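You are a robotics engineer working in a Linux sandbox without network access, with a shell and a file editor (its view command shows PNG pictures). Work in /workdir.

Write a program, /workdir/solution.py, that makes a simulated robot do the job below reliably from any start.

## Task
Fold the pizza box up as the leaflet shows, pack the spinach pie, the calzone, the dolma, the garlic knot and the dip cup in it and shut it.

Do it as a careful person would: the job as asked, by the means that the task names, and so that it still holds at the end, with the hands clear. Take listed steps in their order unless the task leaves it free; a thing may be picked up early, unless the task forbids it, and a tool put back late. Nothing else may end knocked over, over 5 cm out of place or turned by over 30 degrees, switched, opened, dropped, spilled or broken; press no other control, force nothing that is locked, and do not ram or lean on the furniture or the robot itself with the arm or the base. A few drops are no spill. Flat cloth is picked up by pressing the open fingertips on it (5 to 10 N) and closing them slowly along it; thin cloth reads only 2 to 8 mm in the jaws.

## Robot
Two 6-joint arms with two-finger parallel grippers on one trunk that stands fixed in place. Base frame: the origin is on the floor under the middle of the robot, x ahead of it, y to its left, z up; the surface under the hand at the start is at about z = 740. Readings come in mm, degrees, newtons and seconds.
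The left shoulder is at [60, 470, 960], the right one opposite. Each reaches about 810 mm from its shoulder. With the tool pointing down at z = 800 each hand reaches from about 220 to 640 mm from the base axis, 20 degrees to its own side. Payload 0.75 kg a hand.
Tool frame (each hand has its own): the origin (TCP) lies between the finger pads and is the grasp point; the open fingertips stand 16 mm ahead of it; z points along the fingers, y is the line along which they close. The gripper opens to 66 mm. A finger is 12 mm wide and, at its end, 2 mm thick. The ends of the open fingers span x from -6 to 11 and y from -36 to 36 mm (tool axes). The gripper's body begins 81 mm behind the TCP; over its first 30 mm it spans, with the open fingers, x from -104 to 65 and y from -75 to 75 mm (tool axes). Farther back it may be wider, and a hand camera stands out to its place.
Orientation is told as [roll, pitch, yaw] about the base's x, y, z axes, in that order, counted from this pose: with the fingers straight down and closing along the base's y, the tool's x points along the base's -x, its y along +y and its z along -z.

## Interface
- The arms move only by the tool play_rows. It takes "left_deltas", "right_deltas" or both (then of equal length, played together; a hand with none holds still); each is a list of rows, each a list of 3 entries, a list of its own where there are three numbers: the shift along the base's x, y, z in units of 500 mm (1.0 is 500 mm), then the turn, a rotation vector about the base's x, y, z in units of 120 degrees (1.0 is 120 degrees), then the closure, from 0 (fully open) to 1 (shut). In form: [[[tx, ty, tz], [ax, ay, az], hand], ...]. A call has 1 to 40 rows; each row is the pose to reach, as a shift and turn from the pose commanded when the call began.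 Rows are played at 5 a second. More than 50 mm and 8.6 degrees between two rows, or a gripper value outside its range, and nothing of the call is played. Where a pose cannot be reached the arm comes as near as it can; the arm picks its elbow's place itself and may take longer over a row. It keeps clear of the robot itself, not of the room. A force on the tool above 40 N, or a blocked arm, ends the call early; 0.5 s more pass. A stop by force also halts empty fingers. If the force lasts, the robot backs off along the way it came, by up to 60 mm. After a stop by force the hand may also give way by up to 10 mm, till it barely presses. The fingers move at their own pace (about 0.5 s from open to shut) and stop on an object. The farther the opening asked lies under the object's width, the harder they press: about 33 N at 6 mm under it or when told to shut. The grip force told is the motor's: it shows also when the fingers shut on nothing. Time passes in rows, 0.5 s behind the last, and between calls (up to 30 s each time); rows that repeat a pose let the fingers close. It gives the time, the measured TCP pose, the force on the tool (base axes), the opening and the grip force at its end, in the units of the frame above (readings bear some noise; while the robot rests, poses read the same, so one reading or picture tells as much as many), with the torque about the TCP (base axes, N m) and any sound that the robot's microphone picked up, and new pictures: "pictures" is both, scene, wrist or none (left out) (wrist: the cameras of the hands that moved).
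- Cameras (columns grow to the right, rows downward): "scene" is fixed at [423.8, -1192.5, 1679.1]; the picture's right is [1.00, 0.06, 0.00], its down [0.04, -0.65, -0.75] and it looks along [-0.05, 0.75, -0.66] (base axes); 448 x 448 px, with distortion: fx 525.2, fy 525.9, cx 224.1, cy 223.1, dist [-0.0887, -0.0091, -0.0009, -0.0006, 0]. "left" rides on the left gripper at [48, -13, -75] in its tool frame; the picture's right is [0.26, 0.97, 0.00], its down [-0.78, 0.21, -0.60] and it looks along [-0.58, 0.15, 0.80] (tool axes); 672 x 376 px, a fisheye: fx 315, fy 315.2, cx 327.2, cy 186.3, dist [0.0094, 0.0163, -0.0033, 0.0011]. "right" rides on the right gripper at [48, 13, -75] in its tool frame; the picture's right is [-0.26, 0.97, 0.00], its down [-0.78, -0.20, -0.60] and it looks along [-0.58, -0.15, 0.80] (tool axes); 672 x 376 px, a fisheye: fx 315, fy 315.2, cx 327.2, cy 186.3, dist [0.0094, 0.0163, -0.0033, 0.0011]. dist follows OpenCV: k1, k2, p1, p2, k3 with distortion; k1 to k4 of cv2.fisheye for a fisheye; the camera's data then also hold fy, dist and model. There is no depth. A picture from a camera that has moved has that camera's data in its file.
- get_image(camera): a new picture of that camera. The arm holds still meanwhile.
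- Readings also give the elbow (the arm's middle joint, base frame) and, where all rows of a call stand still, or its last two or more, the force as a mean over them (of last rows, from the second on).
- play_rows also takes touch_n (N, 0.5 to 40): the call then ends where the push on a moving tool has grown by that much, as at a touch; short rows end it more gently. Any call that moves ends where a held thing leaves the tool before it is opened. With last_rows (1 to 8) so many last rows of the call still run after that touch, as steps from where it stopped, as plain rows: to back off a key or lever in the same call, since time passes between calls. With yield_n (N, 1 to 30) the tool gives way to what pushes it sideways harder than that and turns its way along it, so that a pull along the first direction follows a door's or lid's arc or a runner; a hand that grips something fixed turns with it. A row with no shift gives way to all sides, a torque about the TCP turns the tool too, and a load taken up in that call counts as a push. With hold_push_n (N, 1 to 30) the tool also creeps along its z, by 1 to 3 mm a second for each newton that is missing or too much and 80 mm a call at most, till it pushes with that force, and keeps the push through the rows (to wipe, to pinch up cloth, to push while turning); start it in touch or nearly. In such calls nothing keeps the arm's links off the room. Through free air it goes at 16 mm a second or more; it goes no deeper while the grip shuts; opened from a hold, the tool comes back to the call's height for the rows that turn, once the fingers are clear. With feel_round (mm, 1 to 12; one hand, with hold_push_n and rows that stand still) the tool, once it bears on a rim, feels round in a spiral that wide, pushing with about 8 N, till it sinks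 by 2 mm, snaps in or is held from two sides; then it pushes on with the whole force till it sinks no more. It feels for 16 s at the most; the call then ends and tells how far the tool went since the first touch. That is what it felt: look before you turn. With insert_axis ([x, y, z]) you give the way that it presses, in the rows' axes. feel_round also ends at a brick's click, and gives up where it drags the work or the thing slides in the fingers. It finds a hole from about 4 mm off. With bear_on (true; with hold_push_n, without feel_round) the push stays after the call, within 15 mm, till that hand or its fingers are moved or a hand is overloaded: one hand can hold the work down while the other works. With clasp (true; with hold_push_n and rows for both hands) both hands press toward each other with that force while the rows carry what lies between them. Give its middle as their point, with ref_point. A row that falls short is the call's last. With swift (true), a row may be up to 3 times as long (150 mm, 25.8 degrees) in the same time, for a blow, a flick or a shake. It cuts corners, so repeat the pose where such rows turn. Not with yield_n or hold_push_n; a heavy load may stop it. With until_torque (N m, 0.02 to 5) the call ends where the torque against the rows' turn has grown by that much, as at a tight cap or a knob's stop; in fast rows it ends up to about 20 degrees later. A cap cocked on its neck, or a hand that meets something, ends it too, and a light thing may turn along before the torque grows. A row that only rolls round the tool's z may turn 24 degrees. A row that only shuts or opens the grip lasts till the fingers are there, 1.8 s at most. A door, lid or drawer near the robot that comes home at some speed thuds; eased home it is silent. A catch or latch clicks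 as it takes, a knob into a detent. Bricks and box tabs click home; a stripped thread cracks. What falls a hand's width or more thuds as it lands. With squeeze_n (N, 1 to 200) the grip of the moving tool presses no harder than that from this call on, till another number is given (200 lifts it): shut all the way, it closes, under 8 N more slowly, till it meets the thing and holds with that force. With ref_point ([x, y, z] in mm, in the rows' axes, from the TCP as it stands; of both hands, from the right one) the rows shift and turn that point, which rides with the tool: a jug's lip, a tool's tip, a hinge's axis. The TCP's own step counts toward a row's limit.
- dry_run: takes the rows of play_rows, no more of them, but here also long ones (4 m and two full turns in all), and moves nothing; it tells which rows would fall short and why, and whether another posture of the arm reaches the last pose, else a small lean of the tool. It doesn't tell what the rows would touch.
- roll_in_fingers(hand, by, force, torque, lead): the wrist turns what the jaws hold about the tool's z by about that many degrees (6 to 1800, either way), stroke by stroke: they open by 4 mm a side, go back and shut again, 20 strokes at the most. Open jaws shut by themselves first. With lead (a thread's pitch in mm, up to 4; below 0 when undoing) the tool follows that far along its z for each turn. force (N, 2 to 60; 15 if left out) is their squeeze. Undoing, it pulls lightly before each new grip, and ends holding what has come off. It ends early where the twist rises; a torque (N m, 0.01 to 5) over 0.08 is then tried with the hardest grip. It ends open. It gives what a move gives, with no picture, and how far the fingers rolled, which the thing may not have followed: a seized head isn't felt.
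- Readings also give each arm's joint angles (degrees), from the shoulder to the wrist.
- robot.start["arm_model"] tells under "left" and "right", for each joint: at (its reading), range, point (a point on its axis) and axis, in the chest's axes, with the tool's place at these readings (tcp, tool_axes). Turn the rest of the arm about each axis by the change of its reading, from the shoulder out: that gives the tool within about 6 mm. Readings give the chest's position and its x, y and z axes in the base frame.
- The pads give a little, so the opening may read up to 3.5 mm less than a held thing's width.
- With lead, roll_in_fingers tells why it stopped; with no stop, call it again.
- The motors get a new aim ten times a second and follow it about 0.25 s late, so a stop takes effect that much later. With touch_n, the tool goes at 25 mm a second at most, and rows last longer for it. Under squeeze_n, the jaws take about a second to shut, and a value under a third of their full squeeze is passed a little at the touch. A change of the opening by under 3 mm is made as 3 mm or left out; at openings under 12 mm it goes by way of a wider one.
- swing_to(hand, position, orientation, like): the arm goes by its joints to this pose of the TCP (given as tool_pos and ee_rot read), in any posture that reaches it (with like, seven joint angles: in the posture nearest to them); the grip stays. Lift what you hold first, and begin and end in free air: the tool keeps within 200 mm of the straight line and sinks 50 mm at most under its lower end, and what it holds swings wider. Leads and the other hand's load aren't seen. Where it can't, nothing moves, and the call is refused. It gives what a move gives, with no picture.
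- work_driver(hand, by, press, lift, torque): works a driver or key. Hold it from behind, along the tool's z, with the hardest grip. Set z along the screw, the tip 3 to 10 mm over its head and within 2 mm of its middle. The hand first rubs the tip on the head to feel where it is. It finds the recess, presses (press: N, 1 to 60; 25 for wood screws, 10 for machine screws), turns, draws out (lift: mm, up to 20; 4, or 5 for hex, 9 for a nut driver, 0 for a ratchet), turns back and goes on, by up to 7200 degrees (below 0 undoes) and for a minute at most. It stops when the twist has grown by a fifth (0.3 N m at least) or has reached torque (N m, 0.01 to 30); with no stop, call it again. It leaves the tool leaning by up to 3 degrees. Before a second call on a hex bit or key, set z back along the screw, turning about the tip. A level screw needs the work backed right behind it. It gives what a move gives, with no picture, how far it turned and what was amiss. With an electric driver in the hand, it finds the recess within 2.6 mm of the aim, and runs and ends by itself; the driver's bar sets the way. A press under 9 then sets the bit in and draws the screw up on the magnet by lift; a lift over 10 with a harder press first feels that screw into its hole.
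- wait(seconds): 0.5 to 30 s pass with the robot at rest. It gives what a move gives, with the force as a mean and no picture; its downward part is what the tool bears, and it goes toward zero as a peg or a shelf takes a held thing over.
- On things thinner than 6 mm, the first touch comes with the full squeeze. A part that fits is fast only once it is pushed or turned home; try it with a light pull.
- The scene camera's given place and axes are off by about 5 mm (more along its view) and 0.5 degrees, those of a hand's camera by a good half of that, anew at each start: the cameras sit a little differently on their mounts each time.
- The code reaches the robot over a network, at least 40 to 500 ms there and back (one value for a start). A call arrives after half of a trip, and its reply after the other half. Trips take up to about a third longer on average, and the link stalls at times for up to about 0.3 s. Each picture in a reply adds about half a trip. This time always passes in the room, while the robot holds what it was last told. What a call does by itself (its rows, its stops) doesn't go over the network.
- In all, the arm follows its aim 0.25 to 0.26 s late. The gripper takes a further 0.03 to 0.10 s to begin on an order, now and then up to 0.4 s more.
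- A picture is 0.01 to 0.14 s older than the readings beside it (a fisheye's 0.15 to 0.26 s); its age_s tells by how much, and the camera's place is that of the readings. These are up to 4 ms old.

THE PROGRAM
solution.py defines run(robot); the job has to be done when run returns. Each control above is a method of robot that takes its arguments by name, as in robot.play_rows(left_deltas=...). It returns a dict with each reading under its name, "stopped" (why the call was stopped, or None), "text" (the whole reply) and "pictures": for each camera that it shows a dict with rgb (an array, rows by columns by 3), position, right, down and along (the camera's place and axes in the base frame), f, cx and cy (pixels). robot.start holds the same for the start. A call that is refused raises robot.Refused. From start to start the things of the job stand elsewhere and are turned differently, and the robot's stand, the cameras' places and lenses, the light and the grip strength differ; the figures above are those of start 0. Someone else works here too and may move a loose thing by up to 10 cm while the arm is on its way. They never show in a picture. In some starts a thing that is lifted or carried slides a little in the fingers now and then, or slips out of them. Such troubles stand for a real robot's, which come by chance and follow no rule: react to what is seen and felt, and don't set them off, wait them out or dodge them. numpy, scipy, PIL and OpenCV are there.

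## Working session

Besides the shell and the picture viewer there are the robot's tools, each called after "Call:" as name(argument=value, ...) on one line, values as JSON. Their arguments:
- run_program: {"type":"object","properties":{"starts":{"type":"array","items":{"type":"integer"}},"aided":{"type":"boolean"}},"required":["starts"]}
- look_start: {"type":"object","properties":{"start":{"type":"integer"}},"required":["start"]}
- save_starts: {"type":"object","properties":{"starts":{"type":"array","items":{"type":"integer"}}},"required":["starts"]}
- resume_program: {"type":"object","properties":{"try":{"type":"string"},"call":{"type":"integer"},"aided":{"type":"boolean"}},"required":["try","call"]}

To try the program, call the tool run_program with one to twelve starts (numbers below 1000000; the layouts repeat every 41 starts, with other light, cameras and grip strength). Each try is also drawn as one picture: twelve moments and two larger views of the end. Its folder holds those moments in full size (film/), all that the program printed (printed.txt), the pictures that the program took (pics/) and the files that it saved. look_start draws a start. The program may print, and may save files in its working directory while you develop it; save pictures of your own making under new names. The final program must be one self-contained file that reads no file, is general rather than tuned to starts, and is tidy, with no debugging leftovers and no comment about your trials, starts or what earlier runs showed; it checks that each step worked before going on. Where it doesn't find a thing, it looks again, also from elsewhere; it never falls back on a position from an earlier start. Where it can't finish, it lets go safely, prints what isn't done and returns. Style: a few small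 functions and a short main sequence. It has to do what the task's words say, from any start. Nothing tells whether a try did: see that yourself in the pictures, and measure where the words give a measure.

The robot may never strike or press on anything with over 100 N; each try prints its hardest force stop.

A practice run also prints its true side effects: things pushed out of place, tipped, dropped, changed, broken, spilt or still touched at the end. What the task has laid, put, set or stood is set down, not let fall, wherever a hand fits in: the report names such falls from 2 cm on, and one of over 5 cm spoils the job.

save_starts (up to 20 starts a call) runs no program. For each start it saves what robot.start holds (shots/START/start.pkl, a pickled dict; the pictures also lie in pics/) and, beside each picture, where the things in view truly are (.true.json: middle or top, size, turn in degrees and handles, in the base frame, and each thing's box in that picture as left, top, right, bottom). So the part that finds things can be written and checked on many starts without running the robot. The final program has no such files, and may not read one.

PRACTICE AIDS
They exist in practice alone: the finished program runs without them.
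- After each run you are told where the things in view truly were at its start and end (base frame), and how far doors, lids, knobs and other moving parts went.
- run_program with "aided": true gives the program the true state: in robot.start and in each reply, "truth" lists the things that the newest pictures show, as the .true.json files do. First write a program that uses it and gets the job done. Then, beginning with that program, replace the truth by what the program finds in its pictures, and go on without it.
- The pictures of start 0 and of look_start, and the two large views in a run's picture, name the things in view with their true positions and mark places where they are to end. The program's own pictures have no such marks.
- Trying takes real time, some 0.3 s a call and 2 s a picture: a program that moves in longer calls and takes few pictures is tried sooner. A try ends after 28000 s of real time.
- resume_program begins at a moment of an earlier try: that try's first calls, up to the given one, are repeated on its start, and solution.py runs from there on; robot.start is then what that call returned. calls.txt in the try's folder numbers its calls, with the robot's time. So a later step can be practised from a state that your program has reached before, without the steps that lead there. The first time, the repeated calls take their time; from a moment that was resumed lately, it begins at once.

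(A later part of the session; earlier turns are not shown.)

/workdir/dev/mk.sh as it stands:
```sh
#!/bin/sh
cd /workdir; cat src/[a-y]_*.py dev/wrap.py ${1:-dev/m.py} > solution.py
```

```bash
cd /workdir; wc -l src/* dev/*.py dev/mk.sh; cat src/a_head.py src/b_arm.py src/c_view.py src/d_box.py
```

```text
    50 src/a_head.py
   107 src/b_arm.py
    68 src/c_view.py
    85 src/d_box.py
   159 src/e_fit.py
    93 src/e_food.py
   138 src/f_move.py
   121 src/g_job.py
    40 src/h_room.py
   178 src/i_food.py
   245 src/j_fold.py
    91 src/k_shut.py
    57 src/l_main.py
   144 dev/bot.py
    36 dev/core.py
    23 dev/dry.py
    60 dev/fit0.py
    46 dev/fit1.py
    85 dev/geo.py
    24 dev/kin.py
    22 dev/lib0.py
    58 dev/m.py
    20 dev/m41.py
    39 dev/m56.py
    23 dev/maps.py
    45 dev/mock.py
    45 dev/mock2.py
    15 dev/mont.py
    18 dev/st.py
    22 dev/st2.py
   175 dev/steps.py
   175 dev/steps56.py
    24 dev/t1.py
    26 dev/t10.py
    39 dev/t11.py
    31 dev/t12.py
    14 dev/t13.py
    30 dev/t14.py
    21 dev/t15.py
    14 dev/t16.py
    24 dev/t2.py
    20 dev/t20.py
    11 dev/t21.py
    20 dev/t22.py
     9 dev/t3.py
    20 dev/t4.py
    30 dev/t5.py
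    10 dev/t6.py
    20 dev/t7.py
    18 dev/t8.py
    11 dev/t9.py
     6 dev/tr.py
    16 dev/u1.py
    57 dev/u2.py
    13 dev/u3.py
     6 dev/u4.py
    20 dev/u5.py
     9 dev/u6.py
    28 dev/wrap.py
     2 dev/mk.sh
  3056 total
"""Fold a pizza box from its flat blank, pack five things in it and shut it.

Units are mm, degrees and newtons. All is planned in the table frame: the base frame raised to the table top
and, where the blank's front points to the right, mirrored, so that the front always lies toward +y. The
"front" arm stands on that side, the "rear" arm on the lid's. The box frame has its origin in the middle of the
box's floor, x toward the side that is far from the robot and y toward the front wall.
"""
import re
from collections import namedtuple
from copy import deepcopy
from itertools import product

import cv2
import numpy as np
from scipy.optimize import linear_sum_assignment
from scipy.spatial.transform import Rotation

X, Y, Z = np.eye(3)
NONE = np.zeros(3)
TABLE = 740 * Z
DOWN = np.diag([-1., 1, -1])    # the tool's axes with the fingers down, closing along y
TIP = np.array([2.5, 0, 16])    # the middle between the fingertips, in the tool frame
OPEN = 66


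class Trouble(Exception):
    """A step cannot go on as planned."""


def unit(v):
    return v / (np.linalg.norm(v, axis=-1, keepdims=True) + 1e-12)


def cos_sin(angle):
    return np.cos(np.radians(angle)), np.sin(np.radians(angle))


def turn(rotvec):
    return cv2.Rodrigues(np.radians(rotvec, dtype=float))[0]


def rotvec(R):
    return Rotation.from_matrix(R).as_rotvec(degrees=True)


def hand(yaw, lean_x=0, lean_y=0):
    """The tool pointing down, turned by yaw, its upper end then leaned toward +x and +y."""
    return turn([-lean_y, lean_x, 0]) @ turn(yaw * Z) @ DOWN


# ---------------------------------------------------------------- arms

UPPER_ARM, FOREARM, WRIST_TO_TCP = np.array([59.5, 0, 300]), 300, 199.7
GIVE = np.array([.8, .2, .28, .7, .35, 1.])    # how far each joint gives, degrees per N m


class Arm:
    """One arm: its kinematics, where its readings are off, and how it trails its commands."""

    # Errors of the readings: joint zeros, shift of the base, joint flex under weight, camera's shift and turn.
    SPREAD = np.array([3] * 6 + [7] * 3 + [.001, .3, .5, .5, .5, .001] + [4] * 3 + [.3] * 3)

    def __init__(self, side, mirror, reply):
        self.side, self.name = side, 'left' if side * mirror > 0 else 'right'
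        self.flip = np.diag([1., mirror, 1])
        self.shoulder = np.array([60., 470 * side, 220])
        self.error = np.zeros(len(self.SPREAD))
        self.read(reply)
        self.opening = min(self.width, OPEN)
        self.halt()

    def read(self, reply):
        R = Rotation.from_euler('xyz', reply[self.name + '_ee_rot'], degrees=True).as_matrix() @ DOWN
        self.told = self.flip @ (reply[self.name + '_tool_pos'] - TABLE), self.flip @ R @ self.flip
        self.q = self.joints(*self.told)[0]
        self.width = reply[self.name + '_width']

    def halt(self):
        """Go on from where the arm has got to."""
        self.sent, self.goal, self.force = self.told, self.tip(), NONE
        self.q_goal, self.heading = self.q, np.zeros(6)

    def joints(self, tcp, R):
        """The joint angles for a pose, and how far inside its limits the arm stays (negative: outside)."""
        w = tcp - WRIST_TO_TCP * R[:, 2] - self.shoulder
        upper, crook = np.linalg.norm(UPPER_ARM), np.arctan2(UPPER_ARM[0], UPPER_ARM[2])
        bend = np.arccos(np.clip((w @ w - upper ** 2 - FOREARM ** 2) / (2 * upper * FOREARM), -1, 1))
        lift = np.arctan2(np.hypot(*w[:2]), w[2]) - np.arctan2(FOREARM * np.sin(bend), upper + FOREARM * np.cos(bend))
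        q = np.degrees([np.arctan2(w[1], w[0]), lift - crook, bend + crook])
        W = (turn(q[0] * Z) @ turn((q[1] + q[2]) * Y)).T @ R
        q = np.r_[q, np.degrees([np.arctan2(W[1, 2], W[0, 2]), np.arccos(W[2, 2]), np.arctan2(W[2, 1], -W[2, 0])])]
        return q, min(upper + FOREARM - 6 - np.linalg.norm(w), 69.5 - q[1], 125 - q[4], q[4] - 8, 172 - abs(q[5]))

    def chain(self, q):
        """The tool's pose at these joint angles, each joint's axis, and a point on that axis."""
        p, R, axes, points = self.shoulder, np.eye(3), [], []
        for angle, axis, link in zip(q, (Z, Y, Y, Z, Y, Z), (NONE, UPPER_ARM, FOREARM * Z, NONE, NONE, NONE)):
            axes.append(R @ axis)
            points.append(p)
            R = R @ turn(angle * axis)
            p = p + R @ link
        return p + WRIST_TO_TCP * R[:, 2], R, np.array(axes), np.array(points)

    def weight(self, q):
        """The torque (N m) that the links' weight puts on each joint."""
        _, R, axes, points = self.chain(q)
        middles = np.array([(points[1] + points[2]) / 2, (points[2] + points[3]) / 2, points[3] + 100 * R[:, 2]])
        borne = np.triu(np.tile([7.85, 6.87, 8.83], (3, 1)))[[0, 0, 1, 2, 2, 2]]
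        lever = (borne @ middles - borne.sum(1, keepdims=True) * points) / 1000
        return lever[:, 0] * axes[:, 1] - lever[:, 1] * axes[:, 0]

    def true_pose(self, q, error):
        p, R = self.chain(q + error[:6] + error[9:15] * self.weight(q))[:2]
        return p + error[6:9], R

    def tip(self):
        p, R = self.true_pose(self.q, self.error)
        return p + R @ TIP, R

    def solve(self, tip, R):
        """The joint readings with which the fingertips are truly at a pose, and the room left to the limits."""
        q = self.joints(tip - R @ TIP - self.error[6:9], R)[0] - self.error[:6]
        q = q - self.error[9:15] * self.weight(q)
        room = self.joints(tip - R @ TIP - self.error[6:9], R)[1]
        return q, min(room, 69.5 - q[1], 125 - q[4], 172 - abs(q[5]))

    def aim(self, tip, R, force):
        """The command that, against sag and friction, brings the fingertips to a pose and pushes there."""
        q, room = self.solve(tip, R)
        if room < 0:
            raise Trouble(f'the {self.name} arm does not reach {tip.round()}')
        self.heading, self.q_goal = np.clip(self.heading + (q - self.q_goal) / .08, -1, 1), q
        load = self.weight(q)
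        sag = load * [0, .11, .23, .1, .22, 0] + [0, .2, -.2, 0, -.08, 0]
        friction = load * [0, .07, .11, 0, 0, 0] + [.1, .25, .03, .15, .17, .15]
        axes, points = self.chain(q)[2:]
        push = np.cross(axes, tip - points) @ force / 1000
        return self.chain(q + GIVE * push - sag + friction * self.heading)[:2]

    def camera(self, view, error):
        p, R = self.true_pose(view.q, error)
        return p + R @ (view.mount[0] + error[15:18]), R @ turn(error[18:]) @ view.mount[1]


class Tripod:
    """What carries the scene camera."""

    SPREAD = np.array([7] * 3 + [.6] * 3)
    name, q, told = 'scene', None, (NONE, np.eye(3))

    def __init__(self, mirror):
        self.flip, self.error = np.diag([1., mirror, 1]), np.zeros(6)

    def camera(self, view, error):
        return view.mount[0] + error[:3], turn(error[3:]) @ view.mount[1]


# ---------------------------------------------------------------- pictures

def sample(image, uv):
    """The image's values at pixel positions of any shape; 0 outside it."""
    grid = np.float32(uv).reshape(len(uv), -1, 2)
    values = cv2.remap(np.float32(image), grid, None, cv2.INTER_LINEAR)
    return values.reshape(uv.shape[:-1] + image.shape[2:])


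class View:
    """A picture, its camera, and its colours as they differ from the table's."""

    def __init__(self, picture, carrier):
        self.picture, self.carrier, self.q = picture, carrier, carrier.q
        p, R = carrier.told
        axes = carrier.flip @ np.array([picture['right'], picture['down'], picture['along']]).T
        self.mount = R.T @ (carrier.flip @ (picture['position'] - TABLE) - p), R.T @ axes
        self.slip = np.zeros(6)    # what the carrier's errors leave unexplained in this one picture
        self.place()
        self.classify()

    def classify(self):
        rgb = cv2.GaussianBlur(np.float32(self.picture['rgb']), (0, 0), .7) + 4
        greenish = (rgb[..., 1] > 1.1 * rgb[..., 0]) & (rgb[..., 1] > .95 * rgb[..., 2]) & (rgb[..., 1] > 60)
        rgb /= np.median(rgb[greenish], axis=0) if greenish.any() else 128
        red, green, blue = np.moveaxis(rgb, 2, 0)
        warm, blue, light = np.log(red / green), np.log(blue / green), np.log(green)
        self.redness = red - green
        self.table = (abs(warm) < .12) & (abs(blue) < .11) & (light > -1)
        self.card = (warm > .22) & (blue < -.02) & (light > -.9)
        yellow = -blue - warm / 3
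        self.food = {'dough': (yellow > .07) & (warm > .22), 'blue': (blue > .3) & (warm < .1),
                     'leaf': (yellow > .11) & (warm < .26) & (light < -.22) & (light > -1.3)}

    def place(self):
        p, axes = self.carrier.camera(self, self.carrier.error)
        self.eye, self.axes = p + self.slip[:3], turn(self.slip[3:]) @ axes

    def pixels(self, seen):
        """The pixels of points given in the camera's axes."""
        c, k = self.picture, self.picture['dist']
        x, y, z = np.moveaxis(seen, -1, 0)
        if c['model'] == 'fisheye':
            r = np.hypot(x, y) + 1e-9
            angle = np.arctan2(r, z)
            scale = angle * np.polyval([*k[3::-1], 1], angle ** 2) / r
            x, y = x * scale, y * scale
        else:
            x, y = x / z, y / z
            r2 = np.minimum(x * x + y * y, 1)
            scale = np.polyval([k[4], k[1], k[0], 1], r2) + 2 * (k[2] * y + k[3] * x)
            x, y = x * scale + k[3] * r2, y * scale + k[2] * r2
        return np.stack([c['f'] * x + c['cx'], c['fy'] * y + c['cy']], -1)

    def project(self, points):
        return self.pixels((points - self.eye) @ self.axes)

    def cover(self, polygons):
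        """The pixels that these polygons cover."""
        mask = np.zeros(self.table.shape, np.uint8)
        for polygon in polygons:
            cv2.fillPoly(mask, [np.int32(self.project(polygon) * 8)], 1, shift=3)
        return mask

    def votes(self):
        return np.float32(self.card) - self.table


# ---------------------------------------------------------------- the box

Panel = namedtuple('Panel', 'parent hinge out rim along')


def panel(parent, out, corners):
    """A panel of the flat blank. Its first corner lies on its crease; `out` points away from that."""
    corners = np.array([(x, y, 1.5) for x, y in corners])
    rim, along = [], []
    for a, b in zip(corners, np.roll(corners, -1, 0)):
        count = int(np.linalg.norm(b - a) / 6) + 1
        rim += list(np.linspace(a, b, count, endpoint=False))
        along += [NONE] + [unit(b - a)] * (count - 1)
    return Panel(parent, corners[0], out, np.array(rim), np.array(along))


def blank():
    def across(*half):
        return half + tuple((-x, y) for x, y in half[::-1])

    panels = {
        'floor': panel(None, X, across((91.5, -96.7), (91.5, 96.6))),
        'front wall': panel('floor', Y, across((91.5, 96.6), (91.5, 145.5))),
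        'wall top': panel('front wall', Y, across((87.6, 145.5), (87.6, 152.3))),
        'inner wall': panel('wall top', Y, across((87.6, 152.3), (87.6, 198), (67, 198), (64, 201), (34, 201), (31, 198))),
        'back wall': panel('floor', -Y, across((91.5, -96.7), (91.5, -145.7))),
        'lid': panel('back wall', -Y, across((87, -145.7), (87, -328.5))),
        'flap': panel('lid', -Y, across((84.3, -328.5), (74.3, -368.5)))}
    for s, name in ((1, 'far'), (-1, 'near')):
        for part, parent, out, corners in (
                ('side', 'floor', s * X, ((91.5, -93.3), (140.7, -93.3), (140.7, 93.3), (91.5, 93.3))),
                ('front ear', name + ' side', Y, ((94, 93.3), (138.7, 93.3), (138.7, 136.5), (127.5, 151.6), (94, 151.6))),
                ('back ear', name + ' side', -Y, ((94, -93.3), (138.7, -93.3), (138.7, -133.5), (127.5, -148.6), (94, -148.6))),
                ('wing', 'lid', s * X, ((87, -147), (99.5, -156), (111.5, -168.3), (120.8, -183), (126.6, -198),
                                        (126.6, -304), (87, -323.5)))):
            panels[f'{name} {part}'] = panel(parent, out, [(s * x, y) for x, y in corners])
    return panels


PANELS = blank()
CREASES = list(PANELS)[1:]


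class Box:
    """Where the box lies and how far each crease is folded."""

    def __init__(self, x=0., y=0., yaw=0.):
        self.pose = np.array([x, y, yaw], float)
        self.angle = dict.fromkeys(CREASES, 0.)

    def frame(self):
        return np.array([*self.pose[:2], 0]), turn(self.pose[2] * Z)

    def placed(self, frame=None):
        """For each panel, the shift and turn that take it from the flat blank to where it is now."""
        moves = {'floor': frame or self.frame()}
        for name in CREASES:
            part = PANELS[name]
            shift, R = moves[part.parent]
            fold = turn(self.angle[name] * np.cross(part.out, Z))
            moves[name] = shift + R @ (part.hinge - fold @ part.hinge), R @ fold
        return moves

    def faces(self, frame=None):
        return [shift + (PANELS[name].rim + half * Z) @ R.T
                for name, (shift, R) in self.placed(frame).items() for half in (-1.5, 1.5)]

    def height(self):
        return max(49, *(face[:, 2].max() for face in self.faces()))

    def rims(self):
        """Points on the panels' rims: place, direction, panel's normal, and motion per degree of each crease."""
        moves, rows = self.placed(), []
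        for name, (shift, R) in moves.items():
            points = shift + PANELS[name].rim @ R.T
            motion, carrier = np.zeros((len(points), len(CREASES), 3)), name
            while carrier != 'floor':
                part, (origin, Q) = PANELS[carrier], moves[carrier]
                axis = np.radians(Q @ np.cross(part.out, Z))
                motion[:, CREASES.index(carrier)] = np.cross(axis, points - origin - Q @ part.hinge)
                carrier = part.parent
            rows.append((points, PANELS[name].along @ R.T, np.tile(R[:, 2], (len(points), 1)), motion))
        return [np.concatenate(column) for column in zip(*rows)]
```

```bash
cd /workdir; cat src/e_fit.py src/e_food.py src/f_move.py
```

```text
def match_outline(view, rims, faces, reach):
    """Look, within `reach` pixels of the box's expected outline, for steps from card to table.

    Returns which rim points have one, how far off it is (pixels), and the pixels that each moves per mm.
    """
    points, along, normal = rims[:3]
    uv, mask = view.project(points), view.cover(faces)
    out = unit(view.project(points + along) - uv) @ [[0, 1], [-1, 0]]
    half = abs(((view.project(points + 1.5 * normal) - uv) * out).sum(1))[:, None]
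    out *= 1 - 2 * (sample(mask, uv + (half + 2) * out) > .5)[:, None]
    edge = uv + half * out
    free = sum(sample(mask, edge + k * out) for k in (2, 4, 6)) < .5
    index = np.flatnonzero(free & along.any(1) & (sample(mask, edge - 3 * out) > .5))
    if not len(index):
        return index, np.zeros(0), np.zeros((0, 3))
    steps = np.arange(-reach, reach + .1, .5)

    def profile(image, shift):
        return sample(image, edge[index, None] + (steps + shift)[:, None] * out[index, None])

    drop = profile(view.redness, -1) - profile(view.redness, 1)
    score = drop * (profile(view.card, -3) > .5) * (profile(view.table, 3.5) > .5) / (1 + (steps / reach) ** 2)
    peak = (abs(steps - steps[score.argmax(1), None]) <= 1.5) * np.maximum(drop - .04, 0) ** 2
    found = score.max(1) > .05
    index, offset = index[found], (peak @ steps)[found] / peak.sum(1)[found]
    gain = [((view.project(points[index] + axis) - uv[index]) * out[index]).sum(1) for axis in (X, Y, Z)]
    return index, offset, np.transpose(gain)


def camera_motion(view):
    """The camera's shift and turn for one unit of each of its carrier's errors."""
    carrier = view.carrier
    p, axes = carrier.camera(view, carrier.error)
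    moved = [carrier.camera(view, carrier.error + step) for step in .01 * np.eye(len(carrier.error))]
    return np.array([np.r_[q - p, rotvec(other @ axes.T)] for q, other in moved]).T / .01


def fingertip_offsets(view):
    """Where the open fingers' outer corners show in the plane of their tips, less where they belong."""
    offsets = []
    for s in (1, -1):
        plane = grid(np.arange(-8, 20, .1), s * np.arange(22, 48, .1), TIP[2])
        value = sample(view.picture['rgb'].max(2), view.pixels((plane - view.mount[0]) @ view.mount[1]))
        _, labels, stats, _ = cv2.connectedComponentsWithStats(np.uint8(value <= np.percentile(value, [5, 60]).mean()))
        i, j = np.nonzero(labels == 1 + stats[1:, cv2.CC_STAT_AREA].argmax())
        corner = np.argsort(i - j)[-30:]
        offsets.append(plane[i[corner], j[corner], :2].mean(0) - [7.9, 33.6 * s])
    return np.array(offsets)


class Gauge:
    """Fits the box, and with it the errors of arms and cameras, to the box's outline in pictures."""

    SLIP = np.array([.8] * 3 + [.12] * 3)

    def __init__(self, carriers):
        self.carriers = carriers
        ends = np.cumsum([len(c.SPREAD) for c in carriers])
        self.slot = {c: slice(end - len(c.SPREAD), end) for c, end in zip(carriers, ends)}
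        self.known = np.diag(np.concatenate([c.SPREAD for c in carriers]) ** -2.)
        self.errors = np.zeros(ends[-1])

    def adopt(self, errors):
        for carrier, slot in self.slot.items():
            carrier.error = errors[slot]

    def sight_fingers(self, views):
        """Learn how a hand's camera sits, from where the fingertips show in its pictures."""
        J, offsets = np.zeros((4, len(self.errors))), np.median([fingertip_offsets(v) for v in views], axis=0)
        for s, rows in ((1, J[:2]), (-1, J[2:])):
            ray = np.array([7.9, 33.6 * s, TIP[2]]) - views[0].mount[0]
            onto_plane = (np.eye(3) - np.outer(ray, Z) / ray[2])[:2]
            rows[:, self.slot[views[0].carrier]][:, 15:] = -onto_plane @ np.c_[np.eye(3), np.radians(np.cross(np.eye(3), ray).T)]
        self.known = self.known + J.T @ J / .15 ** 2
        self.errors = self.errors + np.linalg.solve(self.known, J.T @ (offsets.ravel() - J @ self.errors) / .15 ** 2)
        self.adopt(self.errors)

    def fit(self, box, views, doubt, reaches):
        """Fit `box` in place. `doubt` is how far each crease may be from its present angle.

        Returns the outline's support (matched points), and the errors with what is then known of them.
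        """
        n, m = len(self.errors), 3 + len(CREASES)
        start = np.r_[self.errors, box.pose, list(box.angle.values()), np.zeros(6 * len(views))]
        prior = np.diag(np.r_[np.ones(n), 100, 100, 30, [doubt[c] for c in CREASES], np.tile(self.SLIP, len(views))] ** -2.)
        prior[:n, :n] = self.known
        x, motions = start.copy(), [camera_motion(view) for view in views]
        for reach in reaches:
            A, b, support = prior.copy(), prior @ (start - x), []
            rims, faces = box.rims(), box.faces()
            for i, view in enumerate(views):
                view.slip = x[n + m + 6 * i:][:6]
                view.place()
                index, offset, gain = match_outline(view, rims, faces, reach)
                points, J = rims[0][index], np.zeros((len(index), len(x)))
                camera = -np.c_[gain, np.radians(np.cross(points - view.eye, gain))].reshape(-1, 6)
                J[:, self.slot[view.carrier]] = camera @ motions[i]
                J[:, n:n + 3] = np.c_[gain[:, :2], np.radians(np.cross(points - box.frame()[0], gain)[:, 2])]
                J[:, n + 3:n + m] = np.einsum('pck,pk->pc', rims[3][index], gain)
                J[:, n + m + 6 * i:][:, :6] = camera
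                weight = 1 / (1 + reach ** 2 / 16) / (1 + (4 * offset / reach) ** 2)
                A += J.T @ (J * weight[:, None])
                b += J.T @ (offset * weight)
                support.append((abs(offset) < 1.2).sum())
            x = x + np.linalg.solve(A, b)
            self.adopt(x[:n])
            box.pose, box.angle = x[n:n + 3], dict(zip(CREASES, x[n + 3:n + m]))
        self.adopt(self.errors)
        self.cov = np.linalg.inv(A)
        return np.array(support), (x[:n], np.linalg.inv(self.cov[:n, :n]))

    def learn(self, errors, known):
        self.errors, self.known = errors, known
        self.adopt(errors)


def grid(xs, ys, z=0.):
    return np.stack(np.broadcast_arrays(np.asarray(xs, float)[:, None], ys, z), -1)


MAP_STEP = 4
MAP = grid(np.arange(0, 900, MAP_STEP), np.arange(-720, 720, MAP_STEP))


def search(box, views, yaws):
    """The pose at which the box's plan best covers the card that the pictures show on the table."""
    seen = sum(sample(view.votes(), view.project(MAP)) for view in views) * np.float32(MAP[..., 0] > 150)
    size, best = 110, (-np.inf, None)
    seen = cv2.copyMakeBorder(np.tanh(seen / 2), *[size] * 4, cv2.BORDER_CONSTANT, value=0)
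    for yaw in yaws:
        plan = np.zeros((2 * size + 1,) * 2, np.uint8)
        for face in box.faces((NONE, turn(yaw * Z))):
            cv2.fillPoly(plan, [np.int32(np.round(face[:, 1::-1] / MAP_STEP)) + size], 1)
        plan = np.float32(2. * plan - cv2.dilate(plan, cv2.getStructuringElement(cv2.MORPH_ELLIPSE, (17, 17))))
        _, score, _, (j, i) = cv2.minMaxLoc(cv2.matchTemplate(seen, plan, cv2.TM_CCORR))
        if score > best[0]:
            best = score, np.array([*MAP[i, j, :2], yaw])
    return best[1]


def scan_crease(box, name, views):
    """Set a crease to the angle at which the box covers the most card and the least table."""
    votes, expected, scores = [view.votes() for view in views], box.angle[name], {}
    for angle in range(-20, 141, 5):
        box.angle[name] = angle
        faces = box.faces()
        covered = sum((view.cover(faces) * vote).sum() for view, vote in zip(views, votes))
        scores[angle] = covered - 2 * abs(angle - expected)
    box.angle[name] = max(scores, key=scores.get)


def misfit(box, views):
    """The share of the box's place in the pictures at which the table shows instead."""
    faces = box.faces()
    masks = [cv2.erode(view.cover(faces), np.ones((5, 5))) > 0 for view in views]
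    table, card = (sum(getattr(view, kind)[mask].sum() for view, mask in zip(views, masks)) for kind in ('table', 'card'))
    return (table + 1) / (table + card + 1)


# ---------------------------------------------------------------- the foods

def ring(a, b, z, y=0):
    return [(a * c, y + b * s, z) for c, s in zip(*cos_sin(np.arange(0, 360, 20)))]


def both_halves(z, *half):
    return [(s * x, y, z) for x, y in half for s in (1, -1)]


# shape: points whose hull shows in that colour, with the jaws closing along y; level: the height at which it
# is gripped, `depth` behind the fingertips; turns: the yaws at which it looks and grips differently.
Kind = namedtuple('Kind', 'colour shape width level depth turns')
PIE = (32, -20), (29, -23), (3, 22)
KINDS = {
    'spinach pie': Kind('dough', both_halves(0, *PIE) + both_halves(17, *PIE) + both_halves(22, (24, -18), (2, 15)),
                        46, 11, 7, range(0, 360, 5)),
    'calzone': Kind('dough', both_halves(3, (39, -21), (37, -5), (28, 10), (15, 18), (0, 20)) + ring(33, 17, 13, -3)
                    + ring(18, 9, 22, -3), 41, 11, 7, range(0, 360, 5)),
    'dolma': Kind('leaf', both_halves(10, (27, -12), (29, 0), (27, 12)) + both_halves(1, (26, -6), (26, 6))
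                  + both_halves(20, (26, -6), (26, 6)), 24, 11, 7, range(0, 180, 5)),
    'garlic knot': Kind('dough', ring(17, 17, 1) + ring(21, 21, 9) + ring(14, 14, 21), 41, 11, 7, [0]),
    'dip cup': Kind('blue', ring(27, 27, 24), 54, 22, 14, [0])}
LIKE = .73    # the least score with which a food counts as seen


def evidence(view, colour, box):
    """Per pixel: 1 where a food of that colour shows, -1 where table, card or another food does, else 0."""
    own = view.food[colour]
    if colour == 'dough':
        own = own | view.card & (cv2.dilate(view.cover(box.faces()), np.ones((7, 7))) == 0)
    return np.where(own, 1., -np.float32(view.table | view.card | np.any(list(view.food.values()), axis=0)))


def clearness(view, spot):
    """How much a view tells about a spot: the nearer and the steeper, the more."""
    ray = view.eye - spot
    return (200 * ray[..., 2] / (ray ** 2).sum(-1)) ** 2


def examine(name, views, box, spot, radius, step=1.):
    """The pose (x, y, yaw) near a spot at which a food best explains the pictures, and how well (1: fully)."""
    kind, size = KINDS[name], int(56 / step)
    span = step * np.arange(-size - int(radius / step), size + int(radius / step) + 1)
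    patch = grid(spot[0] + span, spot[1] + span, kind.level)
    middle = patch[len(span) // 2, len(span) // 2]
    seen = [(sample(evidence(view, kind.colour, box), view.project(patch)), view) for view in views]
    seen = [(image, view.eye - middle, clearness(view, middle) * abs(image).mean()) for image, view in seen]
    seen = sorted(seen, key=lambda s: -s[2])[:3]
    floor, best = .05 * sum(s[2] for s in seen) + 1e-9, (-1, None)
    for yaw in kind.turns:
        shape, sums = np.array(kind.shape) @ turn(yaw * Z).T, 0
        for image, ray, weight in seen:
            flat = shape - (shape[:, 2:] - kind.level) * ray / ray[2]
            inside = np.zeros((2 * size + 1,) * 2, np.uint8)
            cv2.fillConvexPoly(inside, cv2.convexHull(np.int32(8 * (flat[:, 1::-1] / step + size))), 1, shift=3)
            around = (cv2.distanceTransform(1 - inside, cv2.DIST_L2, 3) < 8 / step) - inside
            sums = sums + weight * np.array([cv2.matchTemplate(part, np.float32(mask / mask.sum()), cv2.TM_CCORR)
                                             for mask in (inside, around) for part in (image, abs(image))])
        score = (sums[0] / (sums[1] + floor) - sums[2] / (sums[3] + floor)) / 2
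        if score.max() > best[0]:
            i, j = np.mean(np.nonzero(score > score.max() - .01), axis=1)
            best = score.max(), np.array([*(patch[size, size, :2] + step * np.array([i, j])), yaw])
    return best[1], best[0]


def find_foods(names, views, box):
    """The poses of those of the named foods that the pictures show anywhere on the table."""
    found = {}
    for colour in {KINDS[name].colour for name in names}:
        wanted = [name for name in names if KINDS[name].colour == colour]
        plane = MAP + KINDS[wanted[0]].level * Z
        seen = [sample(evidence(view, colour, box), view.project(plane)) * clearness(view, plane) for view in views]
        share = sum(seen) / (np.abs(seen).sum(0) + .01)
        peaks = (cv2.blur(share, (5, 5)) - cv2.blur(share, (25, 25))) * (MAP[..., 0] > 170) * (cv2.blur(share, (3, 3)) > .2)
        spots = []
        while peaks.max() > .4 and len(spots) < len(wanted) + 4:
            spots.append(MAP[np.unravel_index(peaks.argmax(), peaks.shape)])
            peaks[np.linalg.norm(MAP - spots[-1], axis=-1) < 46] = 0
        fits = [[examine(name, views, box, spot, 24, 2.) for spot in spots] for name in wanted]
        scores = np.array([[score for _, score in row] for row in fits]).reshape(len(wanted), len(spots))
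        for i, j in zip(*linear_sum_assignment(scores, maximize=True)):
            if scores[i, j] > LIKE:
                found[wanted[i]] = fits[i][j][0]
    return found


def footprint(name, pose):
    """A food's outline seen from above."""
    plan = cv2.convexHull(np.float32(KINDS[name].shape)[:, :2].copy())[:, 0]
    return np.c_[plan, np.zeros(len(plan))] @ turn(pose[2] * Z).T + [*pose[:2], 0]


# ---------------------------------------------------------------- motion

# A waypoint: the fingertips' place, the tool's axes, the opening (None: as it is) and the force to push with.
Way = namedtuple('Way', 'tip R opening force', defaults=(None, NONE))


def by_finger(point, R, side, opening, force=NONE):
    """The waypoint that puts the inner tip of one finger, the one toward `side`, on a point."""
    corner = [np.clip(-100 * R[2, 0], -6, 6), np.sign(R[:, 1] @ side) * opening / 2, 0]
    return Way(point - R @ corner, R, opening, force)


def between(start, end, count):
    """`count` even steps from one pose to another."""
    twist = rotvec(end[1] @ start[1].T)
    return [(start[0] + (end[0] - start[0]) * k, turn(twist * k) @ start[1]) for k in np.arange(1, count + 1) / count]


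def steps_needed(start, end, mm, degrees):
    return int(max(np.linalg.norm(end[0] - start[0]) / mm, np.linalg.norm(rotvec(end[1] @ start[1].T)) / degrees) + .9999)


class Hands:
    """Moves the arms by waypoints given in one frame."""

    def __init__(self, robot, arms, frame=(NONE, np.eye(3))):
        self.robot, self.arms, (self.origin, self.axes) = robot, arms, frame

    def outward(self, tip, R):
        return self.origin + self.axes @ tip, self.axes @ R

    def inward(self, tip, R):
        return self.axes.T @ (tip - self.origin), self.axes.T @ R

    def goal(self, arm):
        return Way(*self.inward(*arm.goal), None, self.axes.T @ arm.force)

    def miss(self, arm):
        """How far the fingertips are from where they were sent."""
        return self.axes.T @ (arm.tip()[0] - arm.goal[0])

    def note(self, reply):
        for arm in self.arms:
            arm.read(reply)
        return reply

    def wait(self, seconds):
        self.note(self.robot.wait(seconds=seconds))

    def play(self, rows, carrying=False, **options):
        """Play rows of (TCP, axes, opening) for each arm, in as many calls as it takes."""
        heard = ''
        while True:
            fine = {arm: [] for arm in rows}
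            for row in zip(*rows.values()):
                last = [done[-1] if done else arm.sent for arm, done in fine.items()]
                count = max(1, *(steps_needed(a, b, 48, 8.4) for a, b in zip(last, row)))
                for done, a, b in zip(fine.values(), last, row):
                    done += [(*pose, b[2]) for pose in between(a, b, count)]
            total = len(next(iter(fine.values())))
            played, call = min(total, 40), dict(options, **({'pictures': 'none'} if total > 40 else {}))
            for arm, done in fine.items():
                call[arm.name + '_deltas'] = [
                    [(arm.flip @ (p - arm.sent[0]) / 500).tolist(),
                     (rotvec(arm.flip @ R @ arm.sent[1].T @ arm.flip) / 120).tolist(), float(1 - opening / OPEN)]
                    for p, R, opening in done[:played]]
                arm.sent = done[played - 1][:2]
            reply = self.note(self.robot.play_rows(**call))
            heard += reply.get('heard') or ''
            if 'left the tool' in (reply['stopped'] or '') and not carrying:
                played = min(int(re.search(r'row (\d+)', reply['stopped'])[1]), total - 1)
                for arm in rows:
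                    arm.sent = arm.told
            elif reply['stopped']:
                for arm in rows:
                    arm.halt()
                raise Trouble(reply['stopped'])
            if played == total:
                return dict(reply, heard=heard)
            rows = {arm: done[played:] for arm, done in fine.items()}

    def move_both(self, plans, step=25, twist=6, hold=0, **options):
        """Take each arm through its waypoints, in rows of at most `step` mm and `twist` degrees."""
        rows = {arm: [] for arm in plans}
        for ways in zip(*plans.values()):
            ends = [(*self.outward(way.tip, way.R), self.axes @ way.force) for way in ways]
            count = max(max(steps_needed(arm.goal, end, step, twist), int(np.linalg.norm(end[2] - arm.force) / 3 + .999), 1)
                        for arm, end in zip(plans, ends))
            for arm, way, end in zip(plans, ways, ends):
                if way.opening is not None:
                    arm.opening = np.clip(way.opening, 0, OPEN)
                forces = np.linspace(arm.force, end[2], count + 1)[1:]
                rows[arm] += [(*arm.aim(*pose, f), arm.opening) for pose, f in zip(between(arm.goal, end, count), forces)]
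                arm.goal, arm.force = end[:2], end[2]
        return self.play({arm: done + done[-1:] * hold for arm, done in rows.items()}, **options)

    def move(self, arm, *ways, **options):
        return self.move_both({arm: ways}, **options)

    def move_against(self, arm, holder, *ways, **options):
        """Move one arm while the other, which holds the box down, takes up a share of its push."""
        grip = self.goal(holder)
        holds = [grip._replace(force=grip.force * Z - .55 * way.force * (X + Y)) for way in ways]
        return self.move_both({arm: ways, holder: holds}, **options)

    def leaned(self, arm, tip, R):
        """R, leaned toward the arm's shoulder as far as the reach asks."""
        p, Q = self.outward(tip, R)
        axis = unit(np.cross(Z, arm.shoulder - p))
        for angle in range(50):
            if arm.solve(p, turn(angle * axis) @ Q)[1] > 2:
                return self.axes.T @ turn(angle * axis) @ Q
        return R

    def travel(self, arm, way, height=85, **options):
        """Ease off, rise to `height`, swing over by the joints and come down at a waypoint."""
        here, ways = self.goal(arm), []
        if arm.force.any():
            ways += [Way(here.tip + rise * Z, here.R) for rise in (0, 2, 6, 12)]
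        start, end = (np.r_[tip[:2], max(tip[2], height)] for tip in (here.tip, way.tip))
        poses = [(start, self.leaned(arm, start, here.R)), (end, self.leaned(arm, end, way.R))]
        if here.tip[2] < height - 12:
            ways.append(Way(*poses[0]))
        first, last = (arm.joints(p - R @ TIP, R)[0] for p, R in (self.outward(*pose) for pose in poses))
        count = int(max(abs(last - first).max() / 6, np.linalg.norm(end - start) / 35)) + 1
        for k in np.arange(1, count + 1) / count:
            p, R = arm.chain(first + (last - first) * k)[:2]
            tip, R = self.inward(p + R @ TIP, R)
            tip[2] = start[2] + (end[2] - start[2]) * k
            ways.append(Way(tip, self.leaned(arm, tip, R), way.opening))
        return self.move(arm, *ways, way, step=35, twist=7.5, **options)

    def press(self, arm, x, y, R, force, opening=0):
        """Set the fingertips on the card and bear on it."""
        self.travel(arm, Way([x, y, 20], R, opening))
        self.move(arm, Way([x, y, 9], R), Way([x, y, 4], R, None, -force * Z), step=5, hold=2)
```

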